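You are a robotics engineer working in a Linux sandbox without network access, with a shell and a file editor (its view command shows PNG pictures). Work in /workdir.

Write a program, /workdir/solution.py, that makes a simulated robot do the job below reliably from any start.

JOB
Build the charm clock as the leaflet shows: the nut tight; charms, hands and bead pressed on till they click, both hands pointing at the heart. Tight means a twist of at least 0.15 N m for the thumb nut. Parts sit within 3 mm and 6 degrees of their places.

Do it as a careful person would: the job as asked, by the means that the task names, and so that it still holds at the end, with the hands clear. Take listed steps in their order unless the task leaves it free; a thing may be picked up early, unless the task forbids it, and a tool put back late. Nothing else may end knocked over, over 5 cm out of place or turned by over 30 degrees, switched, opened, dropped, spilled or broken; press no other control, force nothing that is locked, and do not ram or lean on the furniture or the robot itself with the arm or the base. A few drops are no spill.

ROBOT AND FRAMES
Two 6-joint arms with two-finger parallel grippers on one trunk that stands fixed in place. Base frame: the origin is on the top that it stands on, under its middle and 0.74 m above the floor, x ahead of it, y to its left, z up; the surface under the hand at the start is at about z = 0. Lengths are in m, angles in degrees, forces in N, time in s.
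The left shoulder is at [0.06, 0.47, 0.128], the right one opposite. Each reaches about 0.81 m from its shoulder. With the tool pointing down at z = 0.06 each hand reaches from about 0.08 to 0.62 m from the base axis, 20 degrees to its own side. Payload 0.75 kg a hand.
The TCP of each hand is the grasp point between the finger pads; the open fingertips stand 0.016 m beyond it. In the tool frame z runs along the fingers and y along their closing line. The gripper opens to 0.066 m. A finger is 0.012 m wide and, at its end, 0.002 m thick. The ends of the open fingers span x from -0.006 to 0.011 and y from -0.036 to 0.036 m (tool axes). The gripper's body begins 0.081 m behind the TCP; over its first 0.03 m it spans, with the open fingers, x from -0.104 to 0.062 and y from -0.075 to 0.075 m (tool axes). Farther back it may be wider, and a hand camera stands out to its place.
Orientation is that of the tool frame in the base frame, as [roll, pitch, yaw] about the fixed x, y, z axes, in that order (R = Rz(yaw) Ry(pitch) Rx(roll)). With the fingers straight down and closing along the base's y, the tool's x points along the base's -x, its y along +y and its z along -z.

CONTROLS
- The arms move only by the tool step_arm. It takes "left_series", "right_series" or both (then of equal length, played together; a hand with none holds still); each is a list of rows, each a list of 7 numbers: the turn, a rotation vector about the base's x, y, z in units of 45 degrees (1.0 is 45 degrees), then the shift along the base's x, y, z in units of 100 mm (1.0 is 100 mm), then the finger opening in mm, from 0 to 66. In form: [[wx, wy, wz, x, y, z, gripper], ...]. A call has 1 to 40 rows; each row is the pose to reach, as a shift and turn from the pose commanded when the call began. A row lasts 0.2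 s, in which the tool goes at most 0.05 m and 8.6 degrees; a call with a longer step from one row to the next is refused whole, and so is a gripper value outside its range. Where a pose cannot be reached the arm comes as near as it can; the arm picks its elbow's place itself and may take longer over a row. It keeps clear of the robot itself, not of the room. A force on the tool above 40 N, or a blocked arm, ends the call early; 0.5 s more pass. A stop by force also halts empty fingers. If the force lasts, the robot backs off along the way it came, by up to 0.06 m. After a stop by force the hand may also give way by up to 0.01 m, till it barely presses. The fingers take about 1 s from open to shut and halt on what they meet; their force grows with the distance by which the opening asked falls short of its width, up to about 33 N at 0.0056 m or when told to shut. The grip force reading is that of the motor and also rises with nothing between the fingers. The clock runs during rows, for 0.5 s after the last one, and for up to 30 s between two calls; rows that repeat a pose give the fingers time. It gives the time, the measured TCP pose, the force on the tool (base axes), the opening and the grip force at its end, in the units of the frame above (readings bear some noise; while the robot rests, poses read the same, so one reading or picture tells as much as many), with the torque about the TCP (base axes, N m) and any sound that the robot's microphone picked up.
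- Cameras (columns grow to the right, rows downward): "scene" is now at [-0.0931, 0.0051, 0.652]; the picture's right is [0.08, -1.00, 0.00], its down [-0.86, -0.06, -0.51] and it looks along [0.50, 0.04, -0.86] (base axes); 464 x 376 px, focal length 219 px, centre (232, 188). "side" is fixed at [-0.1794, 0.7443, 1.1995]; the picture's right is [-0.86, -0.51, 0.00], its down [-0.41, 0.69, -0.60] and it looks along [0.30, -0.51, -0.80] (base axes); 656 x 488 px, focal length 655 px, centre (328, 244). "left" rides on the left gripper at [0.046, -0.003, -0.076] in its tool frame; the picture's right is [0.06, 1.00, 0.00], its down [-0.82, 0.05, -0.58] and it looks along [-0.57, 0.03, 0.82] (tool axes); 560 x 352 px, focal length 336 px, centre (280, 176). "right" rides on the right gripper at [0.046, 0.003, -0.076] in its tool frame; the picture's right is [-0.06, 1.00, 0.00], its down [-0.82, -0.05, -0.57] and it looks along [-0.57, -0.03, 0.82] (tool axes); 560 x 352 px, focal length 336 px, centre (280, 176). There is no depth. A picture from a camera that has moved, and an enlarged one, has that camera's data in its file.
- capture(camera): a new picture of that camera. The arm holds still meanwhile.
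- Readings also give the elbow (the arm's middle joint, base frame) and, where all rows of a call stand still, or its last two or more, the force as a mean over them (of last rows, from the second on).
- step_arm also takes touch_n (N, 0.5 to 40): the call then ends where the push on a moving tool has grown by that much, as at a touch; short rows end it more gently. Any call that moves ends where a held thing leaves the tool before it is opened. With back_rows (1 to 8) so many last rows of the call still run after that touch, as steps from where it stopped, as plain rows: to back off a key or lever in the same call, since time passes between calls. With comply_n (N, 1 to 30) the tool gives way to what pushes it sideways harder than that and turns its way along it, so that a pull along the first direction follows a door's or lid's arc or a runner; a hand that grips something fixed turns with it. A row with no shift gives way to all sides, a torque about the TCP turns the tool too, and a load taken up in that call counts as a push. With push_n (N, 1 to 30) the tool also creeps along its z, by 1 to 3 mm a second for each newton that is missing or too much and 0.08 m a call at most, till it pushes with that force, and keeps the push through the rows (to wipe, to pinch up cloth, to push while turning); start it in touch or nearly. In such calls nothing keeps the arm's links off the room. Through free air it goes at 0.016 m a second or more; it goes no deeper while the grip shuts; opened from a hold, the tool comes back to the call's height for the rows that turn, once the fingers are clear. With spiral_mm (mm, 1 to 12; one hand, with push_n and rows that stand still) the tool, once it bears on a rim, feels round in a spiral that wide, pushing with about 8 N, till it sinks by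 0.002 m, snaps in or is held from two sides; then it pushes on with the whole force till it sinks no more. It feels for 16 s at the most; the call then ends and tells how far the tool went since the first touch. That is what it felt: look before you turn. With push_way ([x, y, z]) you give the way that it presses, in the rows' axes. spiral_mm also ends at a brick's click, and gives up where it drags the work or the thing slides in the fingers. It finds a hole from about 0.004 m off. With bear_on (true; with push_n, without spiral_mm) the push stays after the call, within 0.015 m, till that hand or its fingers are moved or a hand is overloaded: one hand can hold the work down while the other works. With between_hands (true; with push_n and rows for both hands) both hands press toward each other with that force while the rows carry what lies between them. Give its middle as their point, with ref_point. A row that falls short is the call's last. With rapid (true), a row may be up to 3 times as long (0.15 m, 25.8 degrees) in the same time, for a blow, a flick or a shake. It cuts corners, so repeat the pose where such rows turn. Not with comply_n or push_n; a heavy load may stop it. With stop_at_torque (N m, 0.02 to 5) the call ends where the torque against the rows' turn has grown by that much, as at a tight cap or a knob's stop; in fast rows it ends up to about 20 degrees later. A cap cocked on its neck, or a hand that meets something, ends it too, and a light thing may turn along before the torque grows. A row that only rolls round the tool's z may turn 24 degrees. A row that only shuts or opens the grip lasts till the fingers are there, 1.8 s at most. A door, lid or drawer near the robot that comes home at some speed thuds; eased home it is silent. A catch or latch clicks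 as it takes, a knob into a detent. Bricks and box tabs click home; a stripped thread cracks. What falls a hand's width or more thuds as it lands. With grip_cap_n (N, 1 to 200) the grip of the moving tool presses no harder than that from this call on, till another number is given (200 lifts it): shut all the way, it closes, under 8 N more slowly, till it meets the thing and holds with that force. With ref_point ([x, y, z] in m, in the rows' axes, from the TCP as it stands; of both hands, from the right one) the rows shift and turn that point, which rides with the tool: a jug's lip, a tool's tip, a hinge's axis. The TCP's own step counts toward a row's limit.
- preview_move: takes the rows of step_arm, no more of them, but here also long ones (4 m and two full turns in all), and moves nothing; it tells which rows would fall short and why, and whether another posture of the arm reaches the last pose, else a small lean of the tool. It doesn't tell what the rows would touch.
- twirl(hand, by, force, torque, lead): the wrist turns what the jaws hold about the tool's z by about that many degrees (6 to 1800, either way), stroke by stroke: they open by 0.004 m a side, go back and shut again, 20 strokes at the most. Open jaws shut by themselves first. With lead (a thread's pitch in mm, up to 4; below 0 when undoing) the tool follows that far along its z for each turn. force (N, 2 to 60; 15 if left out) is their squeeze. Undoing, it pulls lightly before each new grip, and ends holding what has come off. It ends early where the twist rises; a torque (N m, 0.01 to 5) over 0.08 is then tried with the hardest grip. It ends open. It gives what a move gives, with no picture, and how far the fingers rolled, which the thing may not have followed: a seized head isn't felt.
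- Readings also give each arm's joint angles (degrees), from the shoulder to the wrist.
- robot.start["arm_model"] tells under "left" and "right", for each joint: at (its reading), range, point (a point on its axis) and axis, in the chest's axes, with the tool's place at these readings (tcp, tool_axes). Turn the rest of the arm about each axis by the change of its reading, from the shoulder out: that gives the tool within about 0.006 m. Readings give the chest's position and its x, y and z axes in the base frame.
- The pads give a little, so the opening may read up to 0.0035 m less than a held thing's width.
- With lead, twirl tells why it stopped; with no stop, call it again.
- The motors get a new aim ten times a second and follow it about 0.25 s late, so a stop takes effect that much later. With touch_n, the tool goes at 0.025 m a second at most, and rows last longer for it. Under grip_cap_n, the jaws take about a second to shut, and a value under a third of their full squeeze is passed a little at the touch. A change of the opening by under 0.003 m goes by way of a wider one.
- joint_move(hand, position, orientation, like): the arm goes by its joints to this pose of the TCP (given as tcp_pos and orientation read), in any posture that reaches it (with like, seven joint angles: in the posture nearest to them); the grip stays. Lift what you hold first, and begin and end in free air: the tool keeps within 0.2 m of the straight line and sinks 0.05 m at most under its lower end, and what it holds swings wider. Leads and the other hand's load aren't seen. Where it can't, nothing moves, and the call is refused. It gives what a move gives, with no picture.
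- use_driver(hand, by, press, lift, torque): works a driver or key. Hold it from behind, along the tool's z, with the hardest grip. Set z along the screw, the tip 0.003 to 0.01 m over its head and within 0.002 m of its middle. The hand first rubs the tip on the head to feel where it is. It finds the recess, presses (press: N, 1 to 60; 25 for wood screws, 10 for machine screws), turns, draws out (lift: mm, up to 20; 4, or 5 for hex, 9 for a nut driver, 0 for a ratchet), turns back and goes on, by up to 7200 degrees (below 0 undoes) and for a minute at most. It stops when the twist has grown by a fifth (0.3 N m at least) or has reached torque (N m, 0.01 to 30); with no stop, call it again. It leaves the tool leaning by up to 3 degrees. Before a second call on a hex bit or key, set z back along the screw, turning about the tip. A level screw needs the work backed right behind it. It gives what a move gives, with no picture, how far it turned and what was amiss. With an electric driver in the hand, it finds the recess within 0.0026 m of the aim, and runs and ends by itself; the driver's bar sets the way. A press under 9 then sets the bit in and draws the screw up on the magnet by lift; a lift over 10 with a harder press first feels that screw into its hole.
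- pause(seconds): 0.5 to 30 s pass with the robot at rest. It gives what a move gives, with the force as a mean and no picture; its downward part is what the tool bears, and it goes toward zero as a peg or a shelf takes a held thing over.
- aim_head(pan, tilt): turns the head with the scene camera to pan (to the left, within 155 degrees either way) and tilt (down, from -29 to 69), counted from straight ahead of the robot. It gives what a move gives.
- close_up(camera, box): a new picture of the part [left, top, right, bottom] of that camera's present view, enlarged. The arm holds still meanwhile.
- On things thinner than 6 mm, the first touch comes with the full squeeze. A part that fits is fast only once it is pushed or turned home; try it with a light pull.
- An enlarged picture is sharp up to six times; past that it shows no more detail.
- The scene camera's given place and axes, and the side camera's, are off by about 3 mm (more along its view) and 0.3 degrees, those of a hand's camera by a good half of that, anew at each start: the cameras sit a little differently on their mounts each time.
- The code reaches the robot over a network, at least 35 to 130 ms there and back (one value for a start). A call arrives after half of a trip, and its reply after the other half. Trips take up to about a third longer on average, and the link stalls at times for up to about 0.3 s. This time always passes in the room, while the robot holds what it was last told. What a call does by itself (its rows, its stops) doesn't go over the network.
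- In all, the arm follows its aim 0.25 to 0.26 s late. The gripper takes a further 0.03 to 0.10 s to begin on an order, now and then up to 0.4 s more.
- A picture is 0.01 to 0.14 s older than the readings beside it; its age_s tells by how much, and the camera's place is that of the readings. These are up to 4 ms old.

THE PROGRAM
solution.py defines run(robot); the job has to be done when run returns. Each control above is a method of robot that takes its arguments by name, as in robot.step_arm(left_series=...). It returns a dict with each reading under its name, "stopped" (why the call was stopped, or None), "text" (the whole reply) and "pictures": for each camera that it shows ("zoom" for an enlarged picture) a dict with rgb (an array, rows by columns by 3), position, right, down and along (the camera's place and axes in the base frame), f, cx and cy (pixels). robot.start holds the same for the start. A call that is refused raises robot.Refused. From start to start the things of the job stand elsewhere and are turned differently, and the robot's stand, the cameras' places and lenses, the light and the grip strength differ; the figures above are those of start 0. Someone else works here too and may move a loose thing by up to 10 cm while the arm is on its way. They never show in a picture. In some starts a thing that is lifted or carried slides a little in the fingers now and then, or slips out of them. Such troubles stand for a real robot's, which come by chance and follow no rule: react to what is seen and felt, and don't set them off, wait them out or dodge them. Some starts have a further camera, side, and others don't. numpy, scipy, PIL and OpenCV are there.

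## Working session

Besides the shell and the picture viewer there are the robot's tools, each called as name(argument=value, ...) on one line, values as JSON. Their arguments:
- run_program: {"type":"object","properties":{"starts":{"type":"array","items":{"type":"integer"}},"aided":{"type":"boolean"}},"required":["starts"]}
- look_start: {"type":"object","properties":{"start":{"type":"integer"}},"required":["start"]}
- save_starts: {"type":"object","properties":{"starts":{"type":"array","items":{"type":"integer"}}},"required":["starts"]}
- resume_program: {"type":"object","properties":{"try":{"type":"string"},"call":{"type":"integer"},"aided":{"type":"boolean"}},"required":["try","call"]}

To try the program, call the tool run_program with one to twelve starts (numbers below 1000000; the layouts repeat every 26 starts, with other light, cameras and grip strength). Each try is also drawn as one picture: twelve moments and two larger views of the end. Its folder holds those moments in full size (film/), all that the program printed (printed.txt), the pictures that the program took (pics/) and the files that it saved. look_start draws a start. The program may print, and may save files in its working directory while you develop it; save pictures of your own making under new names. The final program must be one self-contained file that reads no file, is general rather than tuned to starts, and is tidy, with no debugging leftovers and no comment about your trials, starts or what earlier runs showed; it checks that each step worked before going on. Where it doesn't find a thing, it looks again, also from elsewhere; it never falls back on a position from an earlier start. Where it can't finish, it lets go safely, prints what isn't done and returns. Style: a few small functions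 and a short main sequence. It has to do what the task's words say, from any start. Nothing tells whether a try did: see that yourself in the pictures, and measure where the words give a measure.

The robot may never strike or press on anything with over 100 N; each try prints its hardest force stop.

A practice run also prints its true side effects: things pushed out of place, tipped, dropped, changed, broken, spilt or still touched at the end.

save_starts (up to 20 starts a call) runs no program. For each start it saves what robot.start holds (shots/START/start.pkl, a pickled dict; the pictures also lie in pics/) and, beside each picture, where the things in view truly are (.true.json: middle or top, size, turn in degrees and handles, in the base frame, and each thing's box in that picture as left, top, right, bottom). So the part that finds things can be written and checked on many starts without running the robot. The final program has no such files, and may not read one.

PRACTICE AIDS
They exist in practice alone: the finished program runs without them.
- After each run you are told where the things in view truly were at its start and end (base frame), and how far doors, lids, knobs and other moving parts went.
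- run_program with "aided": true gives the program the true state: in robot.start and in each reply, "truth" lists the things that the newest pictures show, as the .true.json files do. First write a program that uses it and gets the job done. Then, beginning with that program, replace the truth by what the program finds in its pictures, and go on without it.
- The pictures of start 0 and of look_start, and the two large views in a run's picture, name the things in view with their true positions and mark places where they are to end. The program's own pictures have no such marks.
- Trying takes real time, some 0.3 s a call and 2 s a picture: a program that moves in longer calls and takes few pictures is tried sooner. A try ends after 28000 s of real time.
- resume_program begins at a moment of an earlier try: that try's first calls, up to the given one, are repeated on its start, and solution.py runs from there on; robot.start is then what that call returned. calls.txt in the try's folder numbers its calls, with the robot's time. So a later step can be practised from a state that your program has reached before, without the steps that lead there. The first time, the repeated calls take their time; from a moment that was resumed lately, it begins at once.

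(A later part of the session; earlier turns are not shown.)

```bash
cd /workdir && cat src/g_bench.py src/i_main.py
```

```text
# ---------------------------------------------------------------- what is known about the table

@dataclass(eq=False)
class Step:
    name: str
    kind: str
    place: np.ndarray


# The leaflet's steps in their order: each part and its place on the clock.
CHARMS = [("heart", 12), ("star", 3), ("star", 6), ("star", 9),
          *(("blue flower", hour) for hour in (1, 4, 7, 10)), *(("pink flower", hour) for hour in (2, 5, 8, 11))]
STEPS = [*(Step(kind, kind, level(0, 0, z * MM)) for kind, z in (("dial", 24), ("nut", 40))),
         *(Step(f"{kind} at {hour}", kind, hour_place(hour, 30 * MM)) for kind, hour in CHARMS),
         *(Step(kind, kind, level(0, 0, z * MM)) for kind, z in (("hour hand", 49), ("minute hand", 58), ("bead", 67)))]
TILES = [(0.47, 0.45), (0.47, 0.0), (0.47, -0.45), (0.14, 0.34), (0.14, 0.0), (0.14, -0.34)]


class Bench:
    """The robot's arms and head, the clock with the steps done so far, and the loose parts."""

    def __init__(self, robot):
        self.link = Link(robot)
        self.head, self.arms = Head(self.link), [Arm(self.link, side) for side in ("right", "left")]
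        self.clock, self.leaflet, self.table = None, None, None
        self.done, self.nut_started, self.strokes, self.loose, self.trued = [], False, 0, {}, set()

    @property
    def left_to_do(self):
        return [step for step in STEPS if step not in self.done]

    def clock_model(self):
        return [SHELL, NOTCH_PIN, *SPINDLE, *(solid.at(step.place) for step in self.done for solid in MODELS[step.kind])]

    def obstacles(self):
        found = [[*self.clock[:2, 3], radius * MM, top * MM] for radius, top in ((100, 26), (18, 40), (8, 76))]
        found += [[*(self.clock @ hour_place(hour, 0))[:2, 3], 3 * MM, 33 * MM] for hour in range(12)]
        things = [(step.kind, self.clock @ step.place) for step in self.done[1:]]
        things += [(kind, T) for kind, poses in self.loose.items() for T in poses]
        return np.array(found + [post for kind, T in things for post in posts(kind, T)])

    def nearest_arm(self, T):
        return min(self.arms, key=lambda arm: arm.distance(T))

    def route(self, arm, goal):
        """The way up, across and down to goal, clear of the clock, the leaflet, the robot's trunk and the arm's own foot."""
        start, ends = arm.tool, []
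        overhang = OVERHANG.get(arm.load and arm.load.kind, 0)
        line = np.linspace(start[:2, 3], goal[:2, 3], 30)
        passing = 0 if self.clock is None else norm(line - self.clock[:2, 3], axis=1).min() - overhang
        height = 0.2 * overhang + (0.11 if passing < 0.055 else 0.078 if passing < 0.14 or not arm.load else 0.06)
        for T in (start, goal):
            over = nudged(T, max(height - T[2, 3], 0) * UP)
            out = nudged(over, (T[:3, 3] - arm.shoulder) * [1, 1, 0] * max(0.22 / arm.distance(T) - 1, 0))
            x = max(out[0, 3], 0.15)
            if self.leaflet is not None:
                x = min(x, out[0, 3] - carry(inv(self.leaflet), out[:3, 3])[0] - 0.06 - overhang)
            stops = [T, over, out, nudged(out, (x - out[0, 3], 0, 0))]
            ends.append([stop for last, stop in zip(stops, stops[1:]) if norm(gap(stop, last)[0]) > 5 * MM])
        return [*ends[0], *ends[1][::-1], goal]

    def travel(self, arm, goal, opening=None):
        if not arm.move(*self.route(arm, goal), opening=opening, step=0.025 if arm.load else 0.04):
            raise Trouble(f"the {arm.load.kind} slipped out" if arm.load and arm.width < 8 * MM else "the arm was stopped")

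    def park(self, *arms):
        for arm in arms or self.arms:
            if norm(gap(arm.home, arm.tool)[0]) > 0.04:
                self.travel(arm, arm.home)

    def hover(self, arm, point, height):
        """Takes the hand camera over that point, or as near as the arm reaches."""
        toward = point[:2] - arm.shoulder[:2]
        point = arm.shoulder[:2] + toward * min(1 - 0.05 / norm(toward), 0.54 / norm(toward))
        self.travel(arm, pose(pointing(bearing(toward), 10), (*point, height)), opening=0.066)
        return arm.look()

    def use(self, arm):
        """Clears the way for that arm; before its first work it learns its lean from the clock."""
        self.park(*(other for other in self.arms if other is not arm))
        if arm.side not in self.trued and self.done:
            self.see_clock(arm, self.hover(arm, self.clock[:3, 3], 0.16), 0.03)
            self.trued.add(arm.side)

    def see_clock(self, arm, view, reach):
        """Fits the clock in a hand camera's view. Since it stands level, any slant is the arm's lean."""
        T, share = match_clock(view, self.clock_model(), self.clock, reach)
        if share < 0.7:
            T, share = match_clock(view, self.clock_model(), self.clock, 0.03)
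        if share < 0.6 or tilt_of(T) > 10 or abs(T[2, 3]) > 0.025:
            raise Trouble("the clock is not where it was")
        before = arm.tool
        arm.lean = arm.lean + turn([0, 0, -arm.azimuth(before)]) @ righting(T)
        self.clock = arm.tool @ inv(before) @ T

    def follow_clock(self, view):
        """Small corrections from close by, where the fingers hide most of the pegs."""
        T, share = fit([view], self.clock_model(), self.clock, 0.002, [0.002, 0.002, 0.001, 0.1, 0.1, 0.2])
        if share > 0.6:
            self.clock = level(*T[:3, 3], yaw_of(T))

    def find_big(self, kind, z=0.0):
        """The case or the dial, by the head camera."""
        fitted = [solid.at(inv(STEPS[0].place) @ step.place) for step in self.done[2:] for solid in MODELS[step.kind]]
        for pan in (0, 30, -30):
            whole = self.head.aim(pan)
            whole.blockers = [(LEAFLET, self.leaflet)] * (self.leaflet is not None)
            for T in round_patches(whole, kind, z, 3):
                view = self.head.look(T[:3, 3], 0.31)
                T, share = find_dial(view, T, fitted) if kind == "dial" else find_case(view, T)
                if share > 0.7:
                    return T
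        raise Trouble(f"the {kind} was not found")

    def find_clock(self):
        self.park()
        if self.leaflet is None:
            self.leaflet = find_leaflet(self.head.aim())
        T = self.find_big("dial", 0.024) if self.done else self.find_big("case")
        self.clock, self.loose = level(*T[:2, 3], 0, yaw_of(T)), {}

    def table_views(self):
        """Ever more pictures in which a loose part may show, each with the height at which it would lie."""
        clock = [(solid, self.clock) for solid in self.clock_model()] + [(LEAFLET, self.leaflet)] * (self.leaflet is not None)
        on_clock = [pair for pair in clock if pair[0].middle[2] > 0.031]
        for pan in (0, 35, -35):
            whole = self.head.aim(pan)
            self.table = self.table if pan else whole
            points = [turn([0, 0, pan]) @ (x, y, 0) for x, y in TILES]
            yield [(self.head.look(point, 0.37 + 0.38 * x, clock), 0.0) for point, (x, _) in zip(points, TILES)]
            if not pan:
                yield [(self.head.look(self.clock[:3, 3], 0.26, on_clock), 0.03)]
        for arm in self.arms:
            for x, y in ((0.25, 0.3), (0.45, 0.3), (0.45, 0.05), (0.22, 0.05)):
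                view = self.hover(arm, np.array([x, y * np.sign(arm.shoulder[1])]), 0.2)
                view.blockers += clock
                yield [(view, 0.0)]
            self.park(arm)

    def survey(self, needed):
        """Looks for all the loose parts, and goes on looking until there is one of the needed kind."""
        self.park()
        wanted = collections.Counter(step.kind for step in self.left_to_do if step.kind != "nut" or not self.nut_started)
        wanted -= collections.Counter(arm.load.kind for arm in self.arms if arm.load)
        self.loose = {kind: [] for kind in wanted}
        for views in self.table_views():
            missing = [kind for kind in wanted if len(self.loose[kind]) < wanted[kind]]
            found = [(score, kind, T, z) for kind in missing for view, z in views for T, score in spot(view, kind, z)]
            for score, kind, T, z in sorted(found, key=lambda f: -f[0]):
                taken = any(norm(T[:2, 3] - other[:2, 3]) < 0.014 for poses in self.loose.values() for other in poses)
                if taken or len(self.loose[kind]) == wanted[kind]:
                    continue
                if len(views) > 1 and (score < 0.66 or "hand" in kind):
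                    T, score = identify(self.head.look(T[:3, 3], 0.2), kind, T)
                if score > 0.6:
                    self.loose[kind].append(level(*T[:2, 3], z, yaw_of(T)))
            if needed is None or self.loose[needed]:
                return
        raise Trouble(f"no loose {needed} was found")

    def free_spot(self, kind, arms, near):
        """A bare place on the table where these arms work with ease."""
        radius, obstacles = max(0.04, OVERHANG.get(kind, 0) + 0.005), self.obstacles()
        patch = np.vstack([np.c_[disc(r, 60), np.zeros(60)] for r in np.arange(0, radius, 0.004)])

        def cost(T):
            colours = sample(self.table.rgb, self.table.project(carry(T, patch))[None])[0]
            usual = np.median(colours, 0)
            clutter = norm(colours - usual, axis=1).max() / norm(usual)
            crowded = room(carry(T, patch), obstacles, self.leaflet) < 0.01 or norm(T[:2, 3] - self.clock[:2, 3]) < 0.165
            reach = sum(max(0, abs(arm.distance(T) - 0.4) - 0.1) ** 2 for arm in arms) / 0.06 ** 2
            return (clutter / 0.15) ** 2 + HOPELESS * crowded + reach + 3 * norm(T[:2, 3] - near[:2, 3])

        return min((level(x, y) for x in np.arange(0.15, 0.46, 0.025) for y in np.arange(-0.4, 0.41, 0.025)), key=cost)


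# ---------------------------------------------------------------- the whole job

def likeness_in_place(bench):
    """How well each part that was pressed on shows in its place, by the head camera."""
    view, scores = bench.head.look(bench.clock[:3, 3] + 0.03 * UP, 0.24), {}
    for step in bench.done[2:]:
        view.blockers = [(solid, bench.clock @ other.place) for other in bench.done
                         if other.place[2, 3] > step.place[2, 3] for solid in MODELS[other.kind]]
        view.mask = None
        scores[step] = resemblance(view, step.kind, slide(view, MODELS[step.kind], bench.clock @ step.place, 0.002)[0])
    return scores


def take_stock(bench):
    """Frees the hands, finds the clock anew and takes back the steps whose parts have popped off."""
    for arm in bench.arms:
        arm.unload()
        if not arm.opening and (arm.load is None or arm.width < 8 * MM):
            arm.let_go()
    bench.find_clock()
    if len(bench.done) == 1:
        nut = bench.clock @ level(0, 0, 44 * MM)
        view = bench.head.look(nut[:3, 3], 0.1)
        bench.nut_started = resemblance(view, "nut", slide(view, MODELS["nut"], nut, 0.004)[0], strict=False) > 0.5
    popped = len(bench.done[2:]) - bench.link.clicks
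    if popped < 0:
        bench.done += bench.left_to_do[:1]
    if popped > 0:
        scores = likeness_in_place(bench)
        bench.done = [step for step in bench.done if step not in sorted(scores, key=scores.get)[:popped]]
    for arm in bench.arms:
        if arm.load and arm.load.kind == "dial":
            set_down(bench, arm, arm.load.part)
        elif arm.load:
            bench.survey(None)
            spot = bench.free_spot(arm.load.kind, [arm], arm.load.part)
            set_down(bench, arm, min((spot @ level(0, 0, 0, yaw) for yaw in range(0, 360, 30)),
                                     key=lambda T: strain(arm, arm.holding_at(T)) + abs(arm.roll(arm.holding_at(T))) / 300))
    bench.park()


def build(bench):
    """Works through the leaflet; after a trouble it takes stock and tries again."""
    troubles, unsure = collections.Counter(), True
    while bench.left_to_do or unsure:
        step = (bench.left_to_do or STEPS[-1:])[0]
        try:
            if unsure:
                take_stock(bench)
                unsure = False
                continue
            {"dial": seat_dial, "nut": fasten_nut}.get(step.kind, press_fit)(bench, step)
            bench.done.append(step)
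            unsure = step.kind in ("nut", "bead") or len(bench.done[2:]) > bench.link.clicks
        except Trouble as trouble:
            print(f"{step.name}: {trouble}")
            troubles[step] += 1
            if troubles[step] == 8:
                return
            for arm in bench.arms:
                arm.mishaps.append(arm.tool)
            unsure = True


def withdraw(bench):
    """Puts back what is still in the fingers and takes the hands clear."""
    for arm in bench.arms:
        with contextlib.suppress(Trouble):
            if arm.load:
                set_down(bench, arm, arm.load.part)
        with contextlib.suppress(Trouble):
            if not arm.opening:
                arm.let_go()
            bench.park(arm)


def run(robot):
    bench = Bench(robot)
    with contextlib.suppress(Trouble):
        bench.park()
        for arm in bench.arms:
            arm.find_fingers()
    build(bench)
    withdraw(bench)
    left = [step.name for step in bench.left_to_do]
    print("Not done: " + ", ".join(left) if left else "The clock is built.")
```

```bash
cd /workdir && cat src/a_geometry.py src/b_models.py src/e_robot.py
```

```text
"""Builds the charm clock: dial, thumb nut, twelve charms, two hands and the bead.

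The head camera finds the parts roughly. The hand cameras then fit 3D models to
the outlines of the part and of the clock, and the arm corrects until they agree.
Lengths are in m and angles in degrees; poses are 4 x 4 matrices in the base frame.
"""
import collections
import contextlib
import functools
from dataclasses import dataclass, replace

import cv2
import numpy as np
from scipy.spatial.transform import Rotation

MM = 0.001


class Trouble(Exception):
    """A step did not work."""


# ---------------------------------------------------------------- poses

def pose(rotation=np.eye(3), position=(0, 0, 0)):
    T = np.eye(4)
    T[:3, :3], T[:3, 3] = rotation, position
    return T


def turn(degrees):
    return Rotation.from_rotvec(degrees, degrees=True).as_matrix()


def turn_of(R):
    return Rotation.from_matrix(R).as_rotvec(degrees=True)


def level(x, y, z=0.0, yaw=0.0):
    return pose(turn([0, 0, yaw]), (x, y, z))


def nudged(T, shift=(0, 0, 0), degrees=(0, 0, 0)):
    """T shifted, and turned about its own origin, in the base axes."""
    return pose(turn(degrees) @ T[:3, :3], T[:3, 3] + shift)


def gap(goal, T):
    """The shift and turn that take T to goal."""
    return goal[:3, 3] - T[:3, 3], turn_of(goal[:3, :3] @ T[:3, :3].T)


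def carry(T, points):
    return np.asarray(points) @ T[:3, :3].T + T[:3, 3]


def wrap(angle, period=360.0):
    return (angle + period / 2) % period - period / 2


def bearing(vector):
    return np.degrees(np.arctan2(vector[1], vector[0]))


def polar(radius, angle):
    return np.stack([radius * np.cos(np.radians(angle)), radius * np.sin(np.radians(angle))], -1)


def yaw_of(T):
    return bearing(T[:2, 0])


def tilt_of(T):
    return np.degrees(np.arccos(np.clip(T[2, 2], -1, 1)))


def righting(T):
    """The smallest turn that sets T's z axis upright."""
    axis = np.cross(T[:3, 2], [0, 0, 1])
    return axis / max(norm(axis), 1e-9) * tilt_of(T)


inv, norm = np.linalg.inv, np.linalg.norm


# ---------------------------------------------------------------- shapes of the parts

class Solid:
    """A body spanned by rings of points, anticlockwise and from the bottom up."""

    def __init__(self, colour, rings, convex=True, spacing=1.0):
        self.colour, self.rings, self.convex = colour, rings, convex
        self.middle = rings.mean((0, 1))
        ahead = np.roll(rings, -1, 1)
        sides = np.cross(ahead[:-1] - rings[1:], ahead[1:] - rings[:-1])
        lid = np.cross(rings[:1], ahead[:1]).sum(1, keepdims=True) + 0 * rings[:1]
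        faces = np.concatenate([-lid, sides, lid])
        faces /= norm(faces, axis=-1, keepdims=True)
        start, end, one, other = (np.concatenate(pair).reshape(-1, 3) for pair in (
            (rings, rings[:-1]), (ahead, rings[1:]), (faces[:-1], faces[1:-1]), (faces[1:], np.roll(faces[1:-1], 1, 1))))
        counts = np.maximum(1, np.round(norm(end - start, axis=1) / (spacing * MM))).astype(int)
        edge = np.repeat(np.arange(len(counts)), counts)
        share = np.concatenate([(np.arange(n) + 0.5) / n for n in counts])[:, None]
        self.points = start[edge] + (end - start)[edge] * share
        self.along = ((end - start) / norm(end - start, axis=1, keepdims=True))[edge]
        self.faces = one[edge], other[edge]

    def rim(self, eye):
        """The points where the surface turns away from the eye, with their tangents and normals."""
        one, other = self.faces
        sight = eye - self.points
        keep = np.sum(one * sight, 1) * np.sum(other * sight, 1) < 0
        return self.points[keep], self.along[keep], (one + other)[keep]

    def at(self, T):
        return Solid(self.colour, carry(T, self.rings), self.convex)


def prism(colour, shape, levels, convex=True, spacing=1.0):
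    """A flat shape (mm) drawn upward through levels of (height in mm, scale)."""
    return Solid(colour, np.array([np.c_[shape * s, np.full(len(shape), z)] for z, s in levels]) * MM, convex, spacing)


def disc(radius, sides=32):
    return polar(radius, np.arange(sides) * 360 / sides)


def box(x0, x1, y0, y1):
    return np.array([[x0, y0], [x1, y0], [x1, y1], [x0, y1]], float)


def mirrored(half):
    """The shape whose upper half, from the +x axis round to the -x axis, is given."""
    half = np.array(half, float)
    return np.vstack([half, half[-2:0:-1] * [1, -1]])


def five_fold(angles, radii):
    """The shape with these radii from a tip (0 degrees) to the next valley (36 degrees)."""
    angles, radii = np.r_[angles, 72 - np.array(angles[-2:0:-1])], np.r_[radii, radii[-2:0:-1]]
    return np.vstack([polar(radii, angles + 72 * k) for k in range(5)])


def clock_hand(colour, length, root, tip):
    blade = np.vstack([[5, -root], [length - tip, 0] + polar(tip, np.arange(-90, 91, 30)), [5, root]])
    return [prism(colour, blade, [(0, 1), (2.3, 1)]), prism(colour, disc(8), [(0.3, 1), (9, 1)])]


def fingers(width):
    """The two finger wedges in the tool frame."""
    half = width / 2 / MM
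    return [Solid("black", MM * np.array([
        np.c_[box(back, front, *sorted([side * (half + inner), side * (half + outer)])), np.full(4, z)]
        for back, front, inner, outer, z in ((-22.4, 20.4, 5.6, 27.1, -44), (-1.7, 8.3, 0, 1.7, 15.6))]))
        for side in (1, -1)]


def knuckles(width):
    """The roots of the fingers, which fill the lower corners of a hand camera's view."""
    return [prism("", box(-25, 25, *sorted([side * (width / 2 / MM + 14), side * 90])), [(-50, 1), (-42, 1)], spacing=50)
            for side in (1, -1)]


def hour_place(hour, z):
    return level(*polar(74 * MM, -30 * hour), z)


# Each model has its origin at the bottom of its hole or axis, and its x toward twelve o'clock.
DOMED = [(0, 1), (8.8, 1), (10.1, 0.95), (12, 0.6)]
FLOWER = five_fold([0, 10, 20, 30, 36], [14.7, 14.35, 13.13, 10.88, 8.1])
STAR = five_fold([0, 12, 24, 36], [14.8, 11.1, 8.7, 8.0])
HEART = mirrored([[6.8, 0], [9.4, 2.1], [10.8, 4.4], [11.2, 6.6], [10.7, 9], [9.3, 11.1], [7.2, 12.5], [4.7, 13.1],
                  [2.1, 12.5], [-0.7, 10.8], [-5, 6.1], [-9.2, 1.6], [-11.3, 0]])
PIN = prism("brass", disc(2.93, 12), [(0, 1), (5, 1), (5.8, 0.73)], spacing=0.7)
PEGS = [PIN.at(hour_place(hour, 6 * MM)) for hour in range(12)]
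SHELL = prism("teal", disc(99.85, 96), [(0.4, 1), (23.6, 1)], spacing=3)
SPINDLE = [prism("", disc(r, 12), [(low, 1), (high, 1)]) for r, low, high in ((4, 24, 49), (3, 49, 58), (2, 58, 74))]
MOVEMENT = prism("black", polar(37.9, np.add.outer([45, 135, 225, 315], [-2, 2]).ravel()), [(6.4, 1), (21.6, 1)], spacing=2)
NOTCH_PIN = prism("brass", disc(3.4, 12) + [95.1, 0], [(24, 1), (32, 1)], spacing=0.4)
LEAN = np.tan(np.radians(30))
LEAFLET = Solid("", np.array([np.c_[box(z * LEAN, z * LEAN + 0.004, -0.215, 0.215), np.full(4, z)] for z in (0, 0.27)]), spacing=50)
MODELS = {
    "case": [SHELL, MOVEMENT, NOTCH_PIN, *SPINDLE],
    "dial": [prism("white", disc(100, 96), [(0, 1), (6, 1)], spacing=3), prism("", disc(18), [(6, 1), (16, 1)]), *PEGS],
    "nut": [prism("brass", disc(11.6), [(0, 1), (8, 1), (9, 0.94)])],
    "heart": [prism("red", HEART, DOMED, convex=False, spacing=0.8)],
    "star": [prism("yellow", STAR, DOMED, convex=False, spacing=0.8)],
    "blue flower": [prism("blue", FLOWER, DOMED, convex=False, spacing=0.8)],
    "pink flower": [prism("pink", FLOWER, DOMED, convex=False, spacing=0.8)],
    "hour hand": clock_hand("black", 46, 2.7, 5.5),
    "minute hand": clock_hand("orange", 70, 3.0, 3.9),
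    "bead": [prism("green", disc(8), [(0, 1), (9.4, 1), (12, 0.8)], spacing=0.7)],
}




# ---------------------------------------------------------------- the robot

UP = np.array([0.0, 0.0, 1.0])


def pointing(heading, tilt=0.0):
    """The tool's axes with the fingers down, leaning out by tilt along heading."""
    return turn([0, 0, heading]) @ turn([0, -tilt, 0]) @ np.diag([-1.0, 1, -1])


def heading_of(T):
    return bearing(T[:2, 1]) - 90


class Link:
    """The robot, its newest readings, and how many parts have been heard to click on and not to pop off."""

    def __init__(self, robot):
        self.robot, self.clicks = robot, 0
        self.note(robot.start)

    def note(self, reply):
        self.now = reply
        self.tcp = {side: pose(Rotation.from_euler("xyz", reply[side + "_orientation"], degrees=True).as_matrix(),
                               reply[side + "_tcp_pos"]) for side in ("left", "right")}

    def call(self, control, **arguments):
        try:
            reply = getattr(self.robot, control)(**arguments)
        except self.robot.Refused as refusal:
            raise Trouble(f"{control} was refused: {refusal}") from None
        if "left_tcp_pos" in reply:
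            self.note(reply)
        heard = str(reply.get("heard"))
        self.clicks += heard.count("snap") - heard.count("pop")
        return reply

    def picture(self, camera):
        return self.call("capture", camera=camera)["pictures"][camera]

    def close_up(self, camera, whole, point, times):
        """An enlarged picture around that point of the whole view."""
        size = np.round(whole.size / times)
        corner = np.round(np.clip(whole.project(point) - size / 2, 0, whole.size - size))
        return self.call("close_up", camera=camera, box=np.r_[corner, corner + size].astype(int).tolist())["pictures"]["zoom"]


class Head:
    def __init__(self, link):
        self.link, self.pan = link, None

    def aim(self, pan=0):
        if pan != self.pan:
            self.link.call("aim_head", pan=pan, tilt=55)
        self.pan, self.whole = pan, View(self.link.picture("scene"))
        return self.whole

    def look(self, point, width, blockers=()):
        """A close view, about width across, of that point."""
        times = np.clip(self.whole.size[0] / (width * self.whole.scale(point)), 1, 6)
        return View(self.link.close_up("scene", self.whole, point, times), blockers=blockers)


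class Arm:
    """An arm. Its poses are the readings, corrected by what its camera has shown.

    load is the plan for the part in its fingers; taken and held are that part's first and present pose in the tool frame.
    """

    def __init__(self, link, side):
        self.link, self.side = link, side
        self.shoulder = np.array([0.06, 0.47 if side == "left" else -0.47, 0.128])
        self.home = pose(pointing(0), (0.33, self.shoulder[1], 0.28))
        self.lean, self.opening = np.zeros(3), 0.066
        self.mount, self.mount_error = None, np.zeros(3)
        self.load, self.taken, self.held, self.mishaps = None, None, None, []

    def distance(self, T):
        return norm(T[:2, 3] - self.shoulder[:2])

    def azimuth(self, T):
        return bearing(T[:3, 3] - 0.2 * T[:3, 2] - self.shoulder)

    def roll(self, T):
        return wrap(heading_of(T) - self.azimuth(T))

    def leaned(self, T, sign=1):
        """The joints' errors mostly turn the tool within the plane of the arm."""
        return nudged(T, degrees=sign * turn([0, 0, self.azimuth(T)]) @ self.lean)

    @property
    def tool(self):
        return self.leaned(self.link.tcp[self.side])

    @property
    def width(self):
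        return self.link.now[self.side + "_width"]

    @property
    def push(self):
        return self.link.now[self.side + "_wrist_force"][2]

    @property
    def twist(self):
        return self.link.now[self.side + "_wrist_torque"][2]

    def way(self, start, goal, step, degrees):
        """Poses from start to goal, on which the wrist stays within its range."""
        spin = self.roll(goal) - self.roll(start) + wrap(self.azimuth(goal) - self.azimuth(start))
        shift, rest = gap(nudged(goal, degrees=-spin * UP), start)
        count = int(max(norm(shift) / step, (abs(spin) + norm(rest)) / degrees)) + 1
        return [nudged(nudged(start, shift * s, rest * s), degrees=spin * s * UP) for s in np.arange(1, count + 1) / count]

    def rows(self, start, path):
        """The path as steps from start. A turn goes on counting beyond 180 degrees."""
        rows, before = [], np.zeros(3)
        for T in path:
            shift, turned = gap(self.leaned(T, -1), self.leaned(start, -1))
            before = min((turned, turned * (1 - 360 / max(norm(turned), 1e-9))), key=lambda v: norm(v - before))
            rows.append([*(before / 45), *(shift * 10), self.opening / MM])
        return {self.side + "_series": rows}

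    def move(self, *goals, opening=None, step=0.04, degrees=8, **options):
        """Goes straight from goal to goal. Tells whether it got there without a stop or a click."""
        self.opening = self.opening if opening is None else min(opening, 0.066)
        start, clicks, path = self.tool, self.link.clicks, []
        for here, goal in zip((start, *goals), goals):
            path += path[-1:] + self.way(here, goal, step, degrees)
        while path:
            count = next((k for k, T in enumerate(path) if k == 40 or norm(gap(T, start)[1]) > 170), len(path))
            if self.link.call("step_arm", **self.rows(start, path[:count]), **options)["stopped"]:
                return False
            start, path = path[count - 1], path[count:]
        return self.link.clicks == clicks

    def rise(self, height):
        self.move(nudged(self.tool, height * UP), step=0.015)

    def unload(self):
        """Takes the push off whatever the hand bears on."""
        for _ in range(5):
            if self.push > 4:
                self.rise((1 + 0.7 * self.push) * MM)

    def settle(self, goal, within=1.0 * MM, above=1.5 * MM, below=2.5 * MM, slant=2.0, tries=3):
        """Goes to goal from above. The joints stick, so it corrects by the readings, and turns no more than it must."""
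        for _ in range(3):
            if gap(goal, self.tool)[0][2] > below:
                self.rise(gap(goal, self.tool)[0][2] + 12 * MM)
        for attempt in range(tries):
            shift, turned = gap(goal, self.tool)
            if attempt and norm(shift[:2]) < within and -shift[2] < above:
                return
            drop = max(-shift[2] if shift[2] > -5 * MM else -0.9 * shift[2] - above / 2, 0)
            turned *= drop > 10 * MM or norm(turned) > slant
            if not self.move(nudged(self.tool, np.r_[shift[:2], -drop], turned), step=0.015) or self.push > 5:
                return

    def twirl(self, degrees, step=20, **options):
        """Rolls the wrist alone, clockwise from above. Tells whether it got there without a stop."""
        count = int(abs(degrees) / step) + 1
        turns = np.outer(np.arange(1, count + 1) * degrees / count / 45, self.link.tcp[self.side][:3, 2])
        rows = [[*turned, 0, 0, 0, self.opening / MM] for turned in turns]
        return not self.link.call("step_arm", **{self.side + "_series": rows}, **options)["stopped"]

    def grip(self, opening):
        self.move(self.tool, opening=opening)

    def feel_in(self):
        """Feels for the hole in a small spiral, and presses home."""
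        self.link.call("step_arm", **self.rows(self.tool, [self.tool] * 3), push_n=12, push_way=[0, 0, -1], spiral_mm=3)

    def release(self):
        """Eases the push without pulling at the part, and opens a little."""
        self.load = None
        if self.push > 6:
            self.rise(0.4 * self.push * MM)
        if not self.opening:
            self.grip(max(self.width, 0.01) + 7 * MM)

    def let_go(self):
        self.release()
        self.rise(0.04)

    def holding_at(self, T, height=0.0):
        """The tool's pose that takes the held part to T, or that far above it."""
        return nudged(T @ inv(self.held), height * UP)

    def can_reach(self, *goals):
        """Asks the robot whether it gets through these poses without meeting itself."""
        path = [T for here, goal in zip((self.tool, *goals), goals) for T in self.way(here, goal, 0.3, 80)]
        return "short" not in self.link.call("preview_move", **self.rows(self.tool, path))["text"]

    def look(self, point=None, times=1):
        """What the hand camera sees; enlarged around a point, if one is given."""
        picture = self.link.close_up(self.side, self.seen, point, times) if times > 1 else self.link.picture(self.side)
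        view = View(picture)
        if self.mount is None:
            self.mount = inv(self.link.tcp[self.side]) @ view.pose
        self.link.tcp[self.side] = view.pose @ inv(self.mount)
        view.pose = self.tool @ nudged(self.mount, self.mount_error)
        view.blockers = [(solid, self.tool) for solid in knuckles(self.width) + fingers(self.width)]
        if times == 1:
            self.seen = view
        return view

    def find_fingers(self):
        """Learns from the outline of the fingers where the camera really sits."""
        view, model = self.look(), fingers(self.width)
        view.blockers = view.blockers[:2]
        T = slide(view, model, self.tool, 0.005)[0]
        T, share = fit([view], model, T, 0.003, [0.004, 0.004, 0.004, 0.05, 0.05, 0.05], self.tool)
        if share > 0.5:
            self.mount_error = self.mount_error - (inv(self.tool) @ T)[:3, 3]
```

```bash
cd /workdir && cat src/c_vision.py src/d_finding.py src/f_planning.py
```

```text
# ---------------------------------------------------------------- fitting models to pictures

# How much a pixel looks like each colour, from its shares of red, green and blue
# and its brightness. Each rises by about 1 from the surroundings to the thing.
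LIKENESS = {
    "blue": lambda r, g, b, v: (b - np.maximum(r, g)) / 0.14,
    "pink": lambda r, g, b, v: np.minimum(r - g, 2.5 * (b - g)) / 0.14,
    "red": lambda r, g, b, v: (r - np.maximum(g, b)) / 0.22,
    "yellow": lambda r, g, b, v: np.minimum(2 * g - r - b, r - b) / 0.16,
    "brass": lambda r, g, b, v: (np.minimum(r, g) - b) / 0.13,
    "orange": lambda r, g, b, v: (r - g) / 0.12,
    "green": lambda r, g, b, v: (g - np.maximum(r, b)) / 0.16,
    "teal": lambda r, g, b, v: (np.minimum(g, b) - r) / 0.14,
    "black": lambda r, g, b, v: -np.log(r * v + 0.05) / 0.6 - np.maximum(r - b, 0) / 0.3,
    "white": lambda r, g, b, v: np.log(np.minimum(np.minimum(r, g), b) * v + 0.05) / 0.3,
}


def likeness(rgb, colour):
    total = rgb.sum(-1) + 0.08
    return LIKENESS[colour](*np.moveaxis(rgb + 0.08 / 3, -1, 0) / total, total)


class View:
    """A picture and the pose of the camera that took it."""

    def __init__(self, picture, correction=np.eye(4), blockers=()):
        axes = np.stack([picture[k] for k in ("right", "down", "along")], 1)
        self.pose = correction @ pose(Rotation.from_matrix(axes).as_matrix(), picture["position"])
        self.rgb = cv2.GaussianBlur(picture["rgb"].astype(np.float32) / 255, (0, 0), 0.7)
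        self.f, self.centre = picture["f"], np.array([picture["cx"], picture["cy"]]) - 0.5
        self.size = np.array(self.rgb.shape[1::-1])
        self.blockers = list(blockers)
        self.maps, self.mask = {}, None

    def move(self, change):
        self.pose = change @ self.pose
        self.blockers = [(solid, change @ T) for solid, T in self.blockers]

    def local(self, points):
        return (np.asarray(points) - self.pose[:3, 3]) @ self.pose[:3, :3]

    def project(self, points):
        p = self.local(points)
        return self.centre + self.f * p[..., :2] / np.maximum(p[..., 2:], 0.005)

    def on_level(self, pixels, z):
        rays = (pixels - self.centre) / self.f @ self.pose[:3, :2].T + self.pose[:3, 2]
        return self.pose[:3, 3] + rays * (z - self.pose[2, 3]) / np.minimum(rays[..., 2:], -0.05)

    def shows(self, pixels, margin=0):
        return np.all((pixels >= margin) & (pixels <= self.size - 1 - margin), -1)

    def scale(self, point):
        """Pixels per metre at that point."""
        return self.f / max(self.local(point)[2], 0.03)

    def hidden(self):
        """255 where something stands in the way."""
        if self.mask is None:
            self.mask = np.zeros(self.size[::-1], np.uint8)
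            for solid, T in self.blockers:
                paint(self.mask, self, solid, T, 255, grow=3)
        return self.mask

    def likeness(self, colour):
        if colour not in self.maps:
            self.maps[colour] = likeness(self.rgb, colour).astype(np.float32)
        return self.maps[colour]


def sample(image, pixels):
    pixels = pixels.astype(np.float32)
    return cv2.remap(image, pixels[..., 0], pixels[..., 1], cv2.INTER_LINEAR, borderMode=cv2.BORDER_REPLICATE)


def paint(canvas, view, solid, T, value, grow=0):
    """Draws the solid's image."""
    rings = np.round(np.clip(view.project(carry(T, solid.rings)), -9000, 9000) * 16).astype(np.int32)
    if solid.convex:
        shapes = [cv2.convexHull(rings.reshape(-1, 2))]
    else:
        ahead = np.roll(rings, -1, 1)
        shapes = [*rings, *np.stack([rings[0], ahead[0], ahead[1], rings[1]], 1)]
    for shape in shapes:
        cv2.fillPoly(canvas, [shape], value, cv2.LINE_8, 4)
        if grow:
            cv2.polylines(canvas, [shape], True, value, 2 * grow, cv2.LINE_8, 4)


def outline(view, solids, T):
    """The visible outline: points of the model, their outward normals in the picture, and colours."""
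    eye = carry(inv(T), view.pose[:3, 3])
    solids = sorted(solids, key=lambda s: (round(s.rings[0, 0, 2], 4), -norm(s.middle - eye)))
    labels = np.zeros(view.size[::-1], np.uint8)
    for k, solid in enumerate(solids, 1):
        paint(labels, view, solid, T, k)
    labels |= view.hidden()
    colours = np.array([""] + [s.colour for s in solids] + [""] * (255 - len(solids)))
    found = [(np.zeros((0, 3)), np.zeros((0, 2)), colours[:0])]
    for k, solid in enumerate(solids, 1):
        if not solid.colour:
            continue
        points, along, outward = solid.rim(eye)
        pixels, ahead, out = (view.project(carry(T, points + 1e-4 * d)) for d in (0, along, outward))
        normals = (ahead - pixels)[:, ::-1] * [1, -1]
        normals *= np.sign(np.sum(normals * (out - pixels), 1))[:, None] / (norm(normals, axis=1)[:, None] + 1e-12)
        keep = view.shows(pixels, 5) & (view.local(carry(T, points))[:, 2] > 0.02)
        points, pixels, normals = points[keep], pixels[keep], normals[keep]
        inner, outer = (labels[tuple(np.round(pixels + d * normals).astype(int).T[::-1])] for d in (-1.5, 2.5))
        keep = (colours[inner] == solid.colour) & (outer < k) & (colours[outer] != solid.colour)
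        found.append((points[keep], normals[keep], colours[np.full(keep.sum(), k)]))
    return [np.concatenate(column) for column in zip(*found)]


def edge_offsets(view, pixels, normals, colours, reach):
    """How far along each normal the colour's edge lies (pixels), and how clear it is (0 to 1)."""
    step = max(0.5, reach / 16)
    ticks = np.arange(-reach, reach + step / 2, step)
    line = pixels[:, None] + normals[:, None] * ticks[:, None]
    out = normals[:, None]
    fall = np.zeros(line.shape[:2])
    for colour in set(colours):
        mine, span = colours == colour, max(2.5, 1.5 * step)
        image = view.likeness(colour)
        fall[mine] = sample(image, (line - span * out)[mine]) - sample(image, (line + span * out)[mine])
    clear = np.clip(fall * 1.6, 0, 1) * view.shows(line, 2)
    sharp = norm(sample(view.rgb, line - 1.2 * step * out) - sample(view.rgb, line + 1.2 * step * out), axis=-1)
    score = clear * (sharp + 0.01) * np.exp(-0.5 * (ticks / reach) ** 2)
    best, rows = np.clip(score.argmax(1), 1, len(ticks) - 2), np.arange(len(pixels))
    before, peak, after = (score[rows, best + i] for i in (-1, 0, 1))
    fine = np.clip(0.5 * (after - before) / np.maximum(2 * peak - before - after, 1e-9), -1, 1)
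    return ticks[best] + fine * step, clear[rows, best] * (peak >= np.maximum(before, after))


def slide(view, solids, T, reach):
    """Slides the model across the picture to where its outline matches best. Gives the pose and a score."""
    points, normals, colours = outline(view, solids, T)
    if len(points) < 10:
        return T, 0.0
    keep = slice(None, None, 1 + len(points) // 250)
    points, normals, colours = carry(T, points[keep]), normals[keep], colours[keep]
    scale = view.scale(points.mean(0))
    step = max(1.0, reach * scale / 10)
    ticks = np.arange(-int(reach * scale / step), int(reach * scale / step) + 1) * step
    shifts = np.stack(np.meshgrid(ticks, ticks), -1).reshape(-1, 1, 2)
    score = np.zeros(len(shifts))
    for colour in set(colours):
        mine = colours == colour
        pixels, out = view.project(points[mine]) + shifts, normals[mine] * max(2.0, step)
        fall = sample(view.likeness(colour), pixels - out) - sample(view.likeness(colour), pixels + out)
        score += np.clip(fall, -0.3, 1).sum(1) / len(points)
    best = np.argmax(score * (1 - 0.1 * (norm(shifts[:, 0], axis=1) / (reach * scale)) ** 2))
    return nudged(T, view.pose[:3, :2] @ shifts[best, 0] / scale), score[best]


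def fit(views, solids, T, reach, slack, prior=None):
    """Moves the model until its outline lies on the edges in the pictures.

    slack tells how far it may well be from prior: x, y, z and three turns.
    Gives the pose and the share of the outline that found its edge.
    """
    prior = T if prior is None else prior
    stiffness = np.diag(1 / np.square(slack))
    share = 0.0
    for stage in (1, 0.6, 0.35, 0.2, 0.1, 0.1):
        rows = []
        for view in views:
            points, normals, colours = outline(view, solids, T)
            if len(points) < 5:
                continue
            points = carry(T, points)
            pixels, scale = view.project(points), view.scale(points.mean(0))
            span = max(reach * stage * scale, 0.7 * MM * scale, 3.0)
            offsets, clear = edge_offsets(view, pixels, normals, colours, span)
            moves = [carry(nudged(T, x[:3], x[3:]) @ inv(T), points) for x in np.diag([1e-5] * 3 + [0.01] * 3)]
            slopes = np.sum((view.project(np.array(moves)) - pixels) * normals, -1).T / ([1e-5] * 3 + [0.01] * 3)
            noise = np.hypot(0.5, 0.15 * MM * scale) * np.sqrt(max(1, len(points) / 80))
            rows.append(np.c_[slopes, offsets, clear, np.full((len(points), 2), [max(span / 4, 0.8), noise])])
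        if not rows:
            return T, 0.0
        rows = np.vstack(rows)
        slopes, (offsets, clear, spread, noise) = rows[:, :6], rows[:, 6:].T
        x = np.zeros(6)
        for softness in (3, 2, 1, 1, 1):
            weights = clear / (1 + ((offsets - slopes @ x) / (spread * softness)) ** 2) ** 2 / noise ** 2
            x = np.linalg.solve(slopes.T * weights @ slopes + stiffness,
                                slopes.T * weights @ offsets + stiffness @ np.r_[gap(prior, T)])
        T = nudged(T, x[:3], x[3:])
        share = np.mean((clear > 0.3) & (np.abs(offsets - slopes @ x) < 1.8 * spread))
    return T, share




# ---------------------------------------------------------------- finding the parts

# For each kind: its colour, radius and height (mm), and the turn after which it looks the same.
LOOKS = {
    "case": ("teal", 100, 24, 360), "dial": ("white", 100, 16, 360), "nut": ("brass", 12, 9, 0),
    "heart": ("red", 12, 12, 360), "star": ("yellow", 11, 12, 72),
    "blue flower": ("blue", 14, 12, 72), "pink flower": ("pink", 14, 12, 72),
    "hour hand": ("black", 8, 9, 360), "minute hand": ("orange", 8, 9, 360), "bead": ("green", 8, 12, 0),
}
HUES = {"red": (-10, 14), "orange": (12, 34), "brass": (30, 60), "yellow": (42, 75),
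        "green": (80, 150), "blue": (200, 250), "pink": (-65, -9)}


def contrast(view, colour, inside, outside):
    """How clearly each inner point has more of the colour than its outer one; 0 where that isn't seen."""
    inside, outside = view.project(inside), view.project(outside)
    image, flat = view.likeness(colour), (-1, inside.shape[-2], 2)
    fall = sample(image, inside.reshape(flat)) - sample(image, outside.reshape(flat))
    return np.tanh(np.maximum(fall.reshape(inside.shape[:-1]), -0.3)) * view.shows(inside) * view.shows(outside)


def round_patches(view, kind, z, most):
    """The places at height z where a patch of that kind's colour and size stands out."""
    colour, radius, height, _ = LOOKS[kind]
    pixels = np.stack(np.meshgrid(*(np.arange(0, n, 3) for n in view.size)), -1)
    middles = view.on_level(pixels, z + height * MM / 2)
    inner, outer = max(0.55 * radius, radius - 14), radius + 4 + 0.4 * min(height, radius)
    score = np.mean([contrast(view, colour, middles + way * inner, middles + way * outer)
                     for way in np.c_[disc(MM, 12), np.zeros(12)]], 0)
    score = cv2.GaussianBlur(score, (0, 0), 1) * (view.hidden()[::3, ::3] == 0)
    score *= np.all(np.abs(middles[..., :2] - [0.3, 0]) < [0.38, 0.7], -1)
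    peaks = (score == cv2.dilate(score, np.ones((9, 9)))) & (score > 0.3)
    return [level(x, y, z) for x, y, _ in middles[peaks][np.argsort(-score[peaks])][:most]]


def resemblance(view, kind, T, strict=True):
    """How well the model at T covers a patch of its own colour, from 0 to 1; if strict, also of its own hue."""
    colour, inside, around = LOOKS[kind][0], *np.zeros((2, *view.size[::-1]), np.uint8)
    for solid in MODELS[kind]:
        paint(inside, view, solid, T, 1)
        paint(around, view, solid, T, 1, grow=int(7 * MM * view.scale(T[:3, 3])) + 1)
    seen = (around > 0) & (view.hidden() == 0)
    values, rgb, inside = view.likeness(colour)[seen], view.rgb[seen], inside[seen] > 0
    if min(inside.sum(), (~inside).sum()) < 20:
        return 0.0
    high, low = np.percentile(values[inside], 65), np.median(values[~inside])
    patch = values > (high + low) / 2
    if high < low + 0.3 or not np.any(patch & inside):
        return 0.0
    hue, strength, _ = cv2.cvtColor(np.median(rgb[patch & inside], 0)[None, None], cv2.COLOR_RGB2HSV)[0, 0]
    first, last = HUES.get(colour, (0, 360))
    if strict and ((hue - first) % 360 > last - first or (strength < 0.15 if colour in HUES else strength > 0.35)):
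        return 0.0
    return np.sum(patch & inside) / np.sum(patch | inside)


def identify(view, kind, T, reach=0.005):
    """Tries that kind's model at T, turned every way. Gives the best pose and its score."""
    solids, period = MODELS[kind], LOOKS[kind][3]
    yaws = np.arange(0, max(period, 1), 18 if period == 72 else 30)
    if "hand" in kind:
        yaws, line = np.arange(0, 360, 2), np.linspace(0.014, 0.042, 8)[:, None] * [1, 0, 0] + [0, 0, 0.002]
        middle, *sides = (np.array([carry(nudged(T, degrees=(0, 0, a)), line + [0, y, 0]) for a in yaws])
                          for y in (0, 0.009, -0.009))
        yaws = [yaws[np.minimum(*(contrast(view, solids[0].colour, middle, s) for s in sides)).sum(1).argmax()]]
    T, _ = max((slide(view, solids, nudged(T, degrees=(0, 0, a)), reach) for a in yaws), key=lambda found: found[1])
    T, share = fit([view], solids, T, 0.002, [0.02, 0.02, 0.004, 1, 1, 20])
    score = np.sqrt(share) * resemblance(view, kind, T)
    if kind == "nut":
        top = carry(T, np.c_[disc(7.5 * MM, 12), np.full(12, 9 * MM)])
        score *= contrast(view, "black", 0.2 * top + 0.8 * top.mean(0), top).mean() > 0.15
    return T, score


def spot(view, kind, z=0.0):
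    """The small parts of that kind that lie at height z in the picture, with their scores."""
    found = [identify(view, kind, T) for T in round_patches(view, kind, z, 7)
             if "hand" in kind or resemblance(view, kind, T)]
    return [(T, score) for T, score in found if score > 0.4]


def find_case(view, T):
    """The case near T, turned by its square movement and its pin."""
    slack = [0.02, 0.02, 0.004, 0.2, 0.2, 5]
    T = fit([view], [SHELL], slide(view, [SHELL], T, 0.02)[0], 0.005, slack)[0]
    T, _ = max((slide(view, [MOVEMENT], nudged(T, degrees=(0, 0, a)), 0.002) for a in range(0, 90, 4)), key=lambda f: f[1])
    T = fit([view], [SHELL, MOVEMENT], T, 0.003, slack)[0]
    pin, *sides = (np.array([np.c_[np.full((4, 2), polar(95 * MM, quarter + a)), np.arange(25, 33, 2) * MM]
                             for quarter in (0, 90, 180, 270)]) for a in (0, 4, -4))
    evidence = sum(contrast(view, "brass", carry(T, pin), carry(T, side)).sum(1) for side in sides)
    return fit([view], MODELS["case"], T @ level(0, 0, 0, 90 * evidence.argmax()), 0.002, slack)


def find_dial(view, T, fitted=()):
    """The dial near T, turned by its pegs, its notch, its figures and the parts fitted to it."""
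    plate, marks, slack = MODELS["dial"][:1], [*PEGS, *fitted], [0.02, 0.02, 0.01, 6, 6, 5]
    T = fit([view], plate, slide(view, plate, T, 0.02)[0], 0.012, slack)[0]
    T, _ = max((slide(view, marks, T @ level(0, 0, 0, a), 0.003) for a in range(0, 360 if fitted else 30, 3)), key=lambda f: f[1])
    T, share = fit([view], [*MODELS["dial"], *fitted], T, 0.004, slack)

    def darkness(hour, x, y):
        points = np.stack(np.meshgrid(np.linspace(*x, 12), np.linspace(*y, 12), 6), -1)[:, :, 0] * MM
        return -sample(view.likeness("white"), view.project(carry(T @ level(0, 0, 0, -30 * hour), points))).mean()

    def evidence(h):
        return (darkness(h, (92, 97), (-3, 3)) - darkness(h, (84, 88), (-3, 3))
                + 3 * darkness(h, (38, 50), (-9, 9)) + sum(darkness(h + k, (38, 50), (-4, 4)) for k in (3, 6, 9)))

    return T @ level(0, 0, 0, 0 if fitted else -30 * max(range(12), key=evidence)), share


def match_clock(view, model, near, reach):
    """The clock within reach of where it was, tried at several turns about the part of it that is in view."""
    marks = [solid for solid in model if solid.middle[2] > 0.026]
    pivot = level(*view.on_level(view.centre, 0.03)[:2])
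    starts = [slide(view, model, pivot @ level(0, 0, 0, a) @ inv(pivot) @ near, reach)[0] for a in (0, -5, 5)]
    starts += [slide(view, marks, starts[0] @ level(0, 0, 0, a), 0.004)[0] for a in (0, -5, 5, -10, 10)]
    found = []
    for T in starts:
        T = fit([view], model, T, 0.002 + reach / 6, [0.01, 0.01, 0.005, 100 * reach, 100 * reach, 3])[0]
        T, share = fit([view], model, T, 0.002, [0.003, 0.003, 0.003, 1, 1, 1.5])
        found.append((T, min(share, 0.25 + fit([view], marks, T, 0.001, [1e-4] * 3 + [0.01] * 3)[1])))
        if found[-1][1] > 0.88:
            break
    return max(found, key=lambda f: f[1] - abs(wrap(yaw_of(f[0]) - yaw_of(near))) / 200)


def find_leaflet(view):
    """The middle of the leaflet's foot, with x toward its back; None if there is none."""
    y, z = np.linspace(-0.2, 0.2, 15), np.linspace(0.01, 0.1, 5)
    inside = np.vstack([np.c_[0 * y + 0.003, y, 0 * y + 0.005], *(np.c_[z * LEAN, 0 * z + s, z] for s in (0.204, -0.204))])
    outside = np.vstack([np.c_[0 * y - 0.008, y, 0 * y], *(np.c_[z * LEAN, 0 * z + s, z] for s in (0.222, -0.222))])
    places = np.stack(np.meshgrid(np.arange(0.3, 0.75, 0.005), np.arange(-0.35, 0.35, 0.01), 0), -1).reshape(-1, 1, 3)
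    best = (0.3, None)
    for yaw in np.arange(-30, 31, 2):
        R = turn([0, 0, yaw]).T
        score = contrast(view, "white", places + inside @ R, places + outside @ R).mean(1)
        best = max(best, (score.max(), level(*places[score.argmax(), 0], yaw)), key=lambda found: found[0])
    return best[1]


# ---------------------------------------------------------------- choosing a grip

# For each kind: the headings at which the fingers hold it well, and the outline (mm) that they close on.
ANY, ACROSS_TIPS = range(0, 360, 15), range(18, 360, 36)
ALONG_BLADE = (0, 20, -20, 40, -40, 180, 160, -160, 140, -140)
GRIPS = {"dial": (ANY, disc(18)), "nut": (ANY, disc(11.5)), "bead": (ANY, disc(8)),
         "heart": ((0, 43, 90, 137, 180, 223, 270, 317), HEART), "star": (ACROSS_TIPS, STAR),
         "blue flower": (ACROSS_TIPS, FLOWER), "pink flower": (ACROSS_TIPS, FLOWER),
         "hour hand": (ALONG_BLADE, disc(8)), "minute hand": (ALONG_BLADE, disc(8))}
TILTS = (0, 10, 20, 28, -12, -22, -32)
OVERHANG = {"dial": 0.11, "hour hand": 0.05, "minute hand": 0.07}
HOPELESS, DETOUR = 100.0, 5.0


def sides(kind, heading):
    """Where the fingers meet the part, along their closing line."""
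    reach = GRIPS[kind][1] @ polar(MM, heading + 90)
    return reach.min(), reach.max()


def grip_on(kind, heading, tilt):
    """The tool's pose in the part's frame: the pads across its axis, the fingertips 3 mm above its foot."""
    R = pointing(heading, tilt)
    height = (6 if kind == "dial" else 0) + 3 + 5 * abs(R[2, 0]) - 3 * R[2, 2]
    return pose(R, (height * UP - R @ [2 if kind == "nut" else 3, 0, 12.6]) * MM + R[:, 1] * np.mean(sides(kind, heading)))


def gripper_points(opening):
    """Points on the fingers, the camera and the underside of the gripper's body, in the tool frame."""
    wedges = np.array([finger.rings for finger in fingers(opening)])
    wedges = np.concatenate([wedges, (wedges + np.roll(wedges, 1, 2)) / 2], 2)
    share = np.linspace(0, 1, 13)[:, None, None, None] ** 1.5
    grids = [np.meshgrid(np.linspace(-0.104, 0.062, 12), np.linspace(-0.075, 0.075, 11), -0.081),
             np.meshgrid([0.05, 0.064], np.linspace(-0.025, 0.025, 6), -0.064)]
    return np.vstack([(wedges[:, 0] * share + wedges[:, 1] * (1 - share)).reshape(-1, 3),
                      *(np.stack(grid, -1).reshape(-1, 3) for grid in grids)])


def posts(kind, T):
    """Upright cylinders (x, y, radius, top) that enclose a part."""
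    _, radius, height, _ = LOOKS[kind]
    found = [[*T[:2, 3], (15 if radius in range(11, 15) and kind != "nut" else radius) * MM, T[2, 3] + height * MM]]
    if "hand" in kind:
        found += [[*carry(T, [x, 0, 0])[:2], 6 * MM, T[2, 3] + 2.5 * MM]
                  for x in np.arange(0.014, MODELS[kind][0].rings[..., 0].max(), 0.008)]
    return found


def room(points, obstacles, leaflet):
    """The least distance from the points to the posts and to the leaflet."""
    beside = norm(points[:, None, :2] - obstacles[:, :2], axis=-1) - obstacles[:, 2]
    least = np.maximum(beside, points[:, None, 2] - obstacles[:, 3]).min()
    if leaflet is not None:
        x, y, z = carry(inv(leaflet), points).T
        least = min(least, np.maximum((z * LEAN - x) * 0.87, np.abs(y) - 0.215).min() - 0.008)
    return least


def strain(arm, T):
    """How near a pose takes the arm to the ends of its reach and of its wrist's range."""
    wrist = arm.leaned(T, -1)[:3, 2] * -0.2 + T[:3, 3] - arm.shoulder
    span = norm(wrist + 0.025 * UP)
    if span > 0.604 or norm(wrist[:2]) < 0.06:
        return HOPELESS + 100 * span
    along = wrist / norm(wrist)
    across = UP - along * along[2]
    forearm = wrist / 2 - across / norm(across) * np.sqrt(0.305 ** 2 - wrist @ wrist / 4)
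    bend = np.degrees(np.arccos(forearm @ T[:3, 2] / norm(forearm)))
    hinge = np.cross(forearm, T[:3, 2])
    roll = max(abs(bearing([hinge @ T[:3, 1], hinge @ T[:3, 0]])), abs(arm.roll(T)))
    if bend > 120 or roll > 166:
        return HOPELESS
    return sum(max(0, excess) ** 2 for excess in ((span - 0.55) / 0.018, (roll - 130) / 25, (bend - 105) / 10))


def awkwardness(arm, T, points, obstacles, leaflet):
    cost = strain(arm, T)
    if cost >= HOPELESS:
        return cost
    spare = room(carry(T, points), obstacles, leaflet)
    cost += 3 * sum(norm(shift[:2]) < 0.03 and norm(turned) < 15 for shift, turned in (gap(T, M) for M in arm.mishaps))
    return cost + (max(0, 9 * MM - spare) / (3 * MM)) ** 2 + (spare < 0) * 20 + (spare < -4 * MM) * HOPELESS


@dataclass
class Plan:
    cost: float
    arm: Arm
    kind: str
    part: np.ndarray
    goal: np.ndarray
    grip: np.ndarray
    spin: float

    @property
    def width(self):
        return np.ptp(sides(self.kind, heading_of(self.grip)))


def plans(arm, kind, part, goal, obstacles, leaflet):
    """The ways of taking the part to its goal with that arm; spin is a turn of the part that doesn't show."""
    headings, width = GRIPS[kind][0], np.ptp(sides(kind, GRIPS[kind][0][0]))
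    spins = np.arange(0, 360, LOOKS[kind][3] or 15)
    wide, narrow = gripper_points(width + 14 * MM), gripper_points(width + 5 * MM)
    at_part, at_goal = (np.array([p for p in obstacles if norm(p[:2] - T[:2, 3]) > 6 * MM or p[3] < T[2, 3] + MM] + [[9, 9, 0, 0]])
                        for T in (part, goal))
    for tilt in TILTS:
        putting = functools.cache(lambda h: awkwardness(arm, goal @ grip_on(kind, h, tilt), narrow, at_goal, leaflet))
        for heading in headings:
            grip = grip_on(kind, heading, tilt)
            taking = awkwardness(arm, part @ grip, wide, at_part, leaflet)
            if taking < HOPELESS:
                for spin in spins:
                    turning = abs(arm.roll(goal @ level(0, 0, 0, spin) @ grip) - arm.roll(part @ grip)) / 300
                    cost = taking + putting((heading + spin) % 360) + turning + (tilt / (14 if tilt > 0 else 10)) ** 2
                    yield Plan(cost, arm, kind, part, goal, grip, spin)
```

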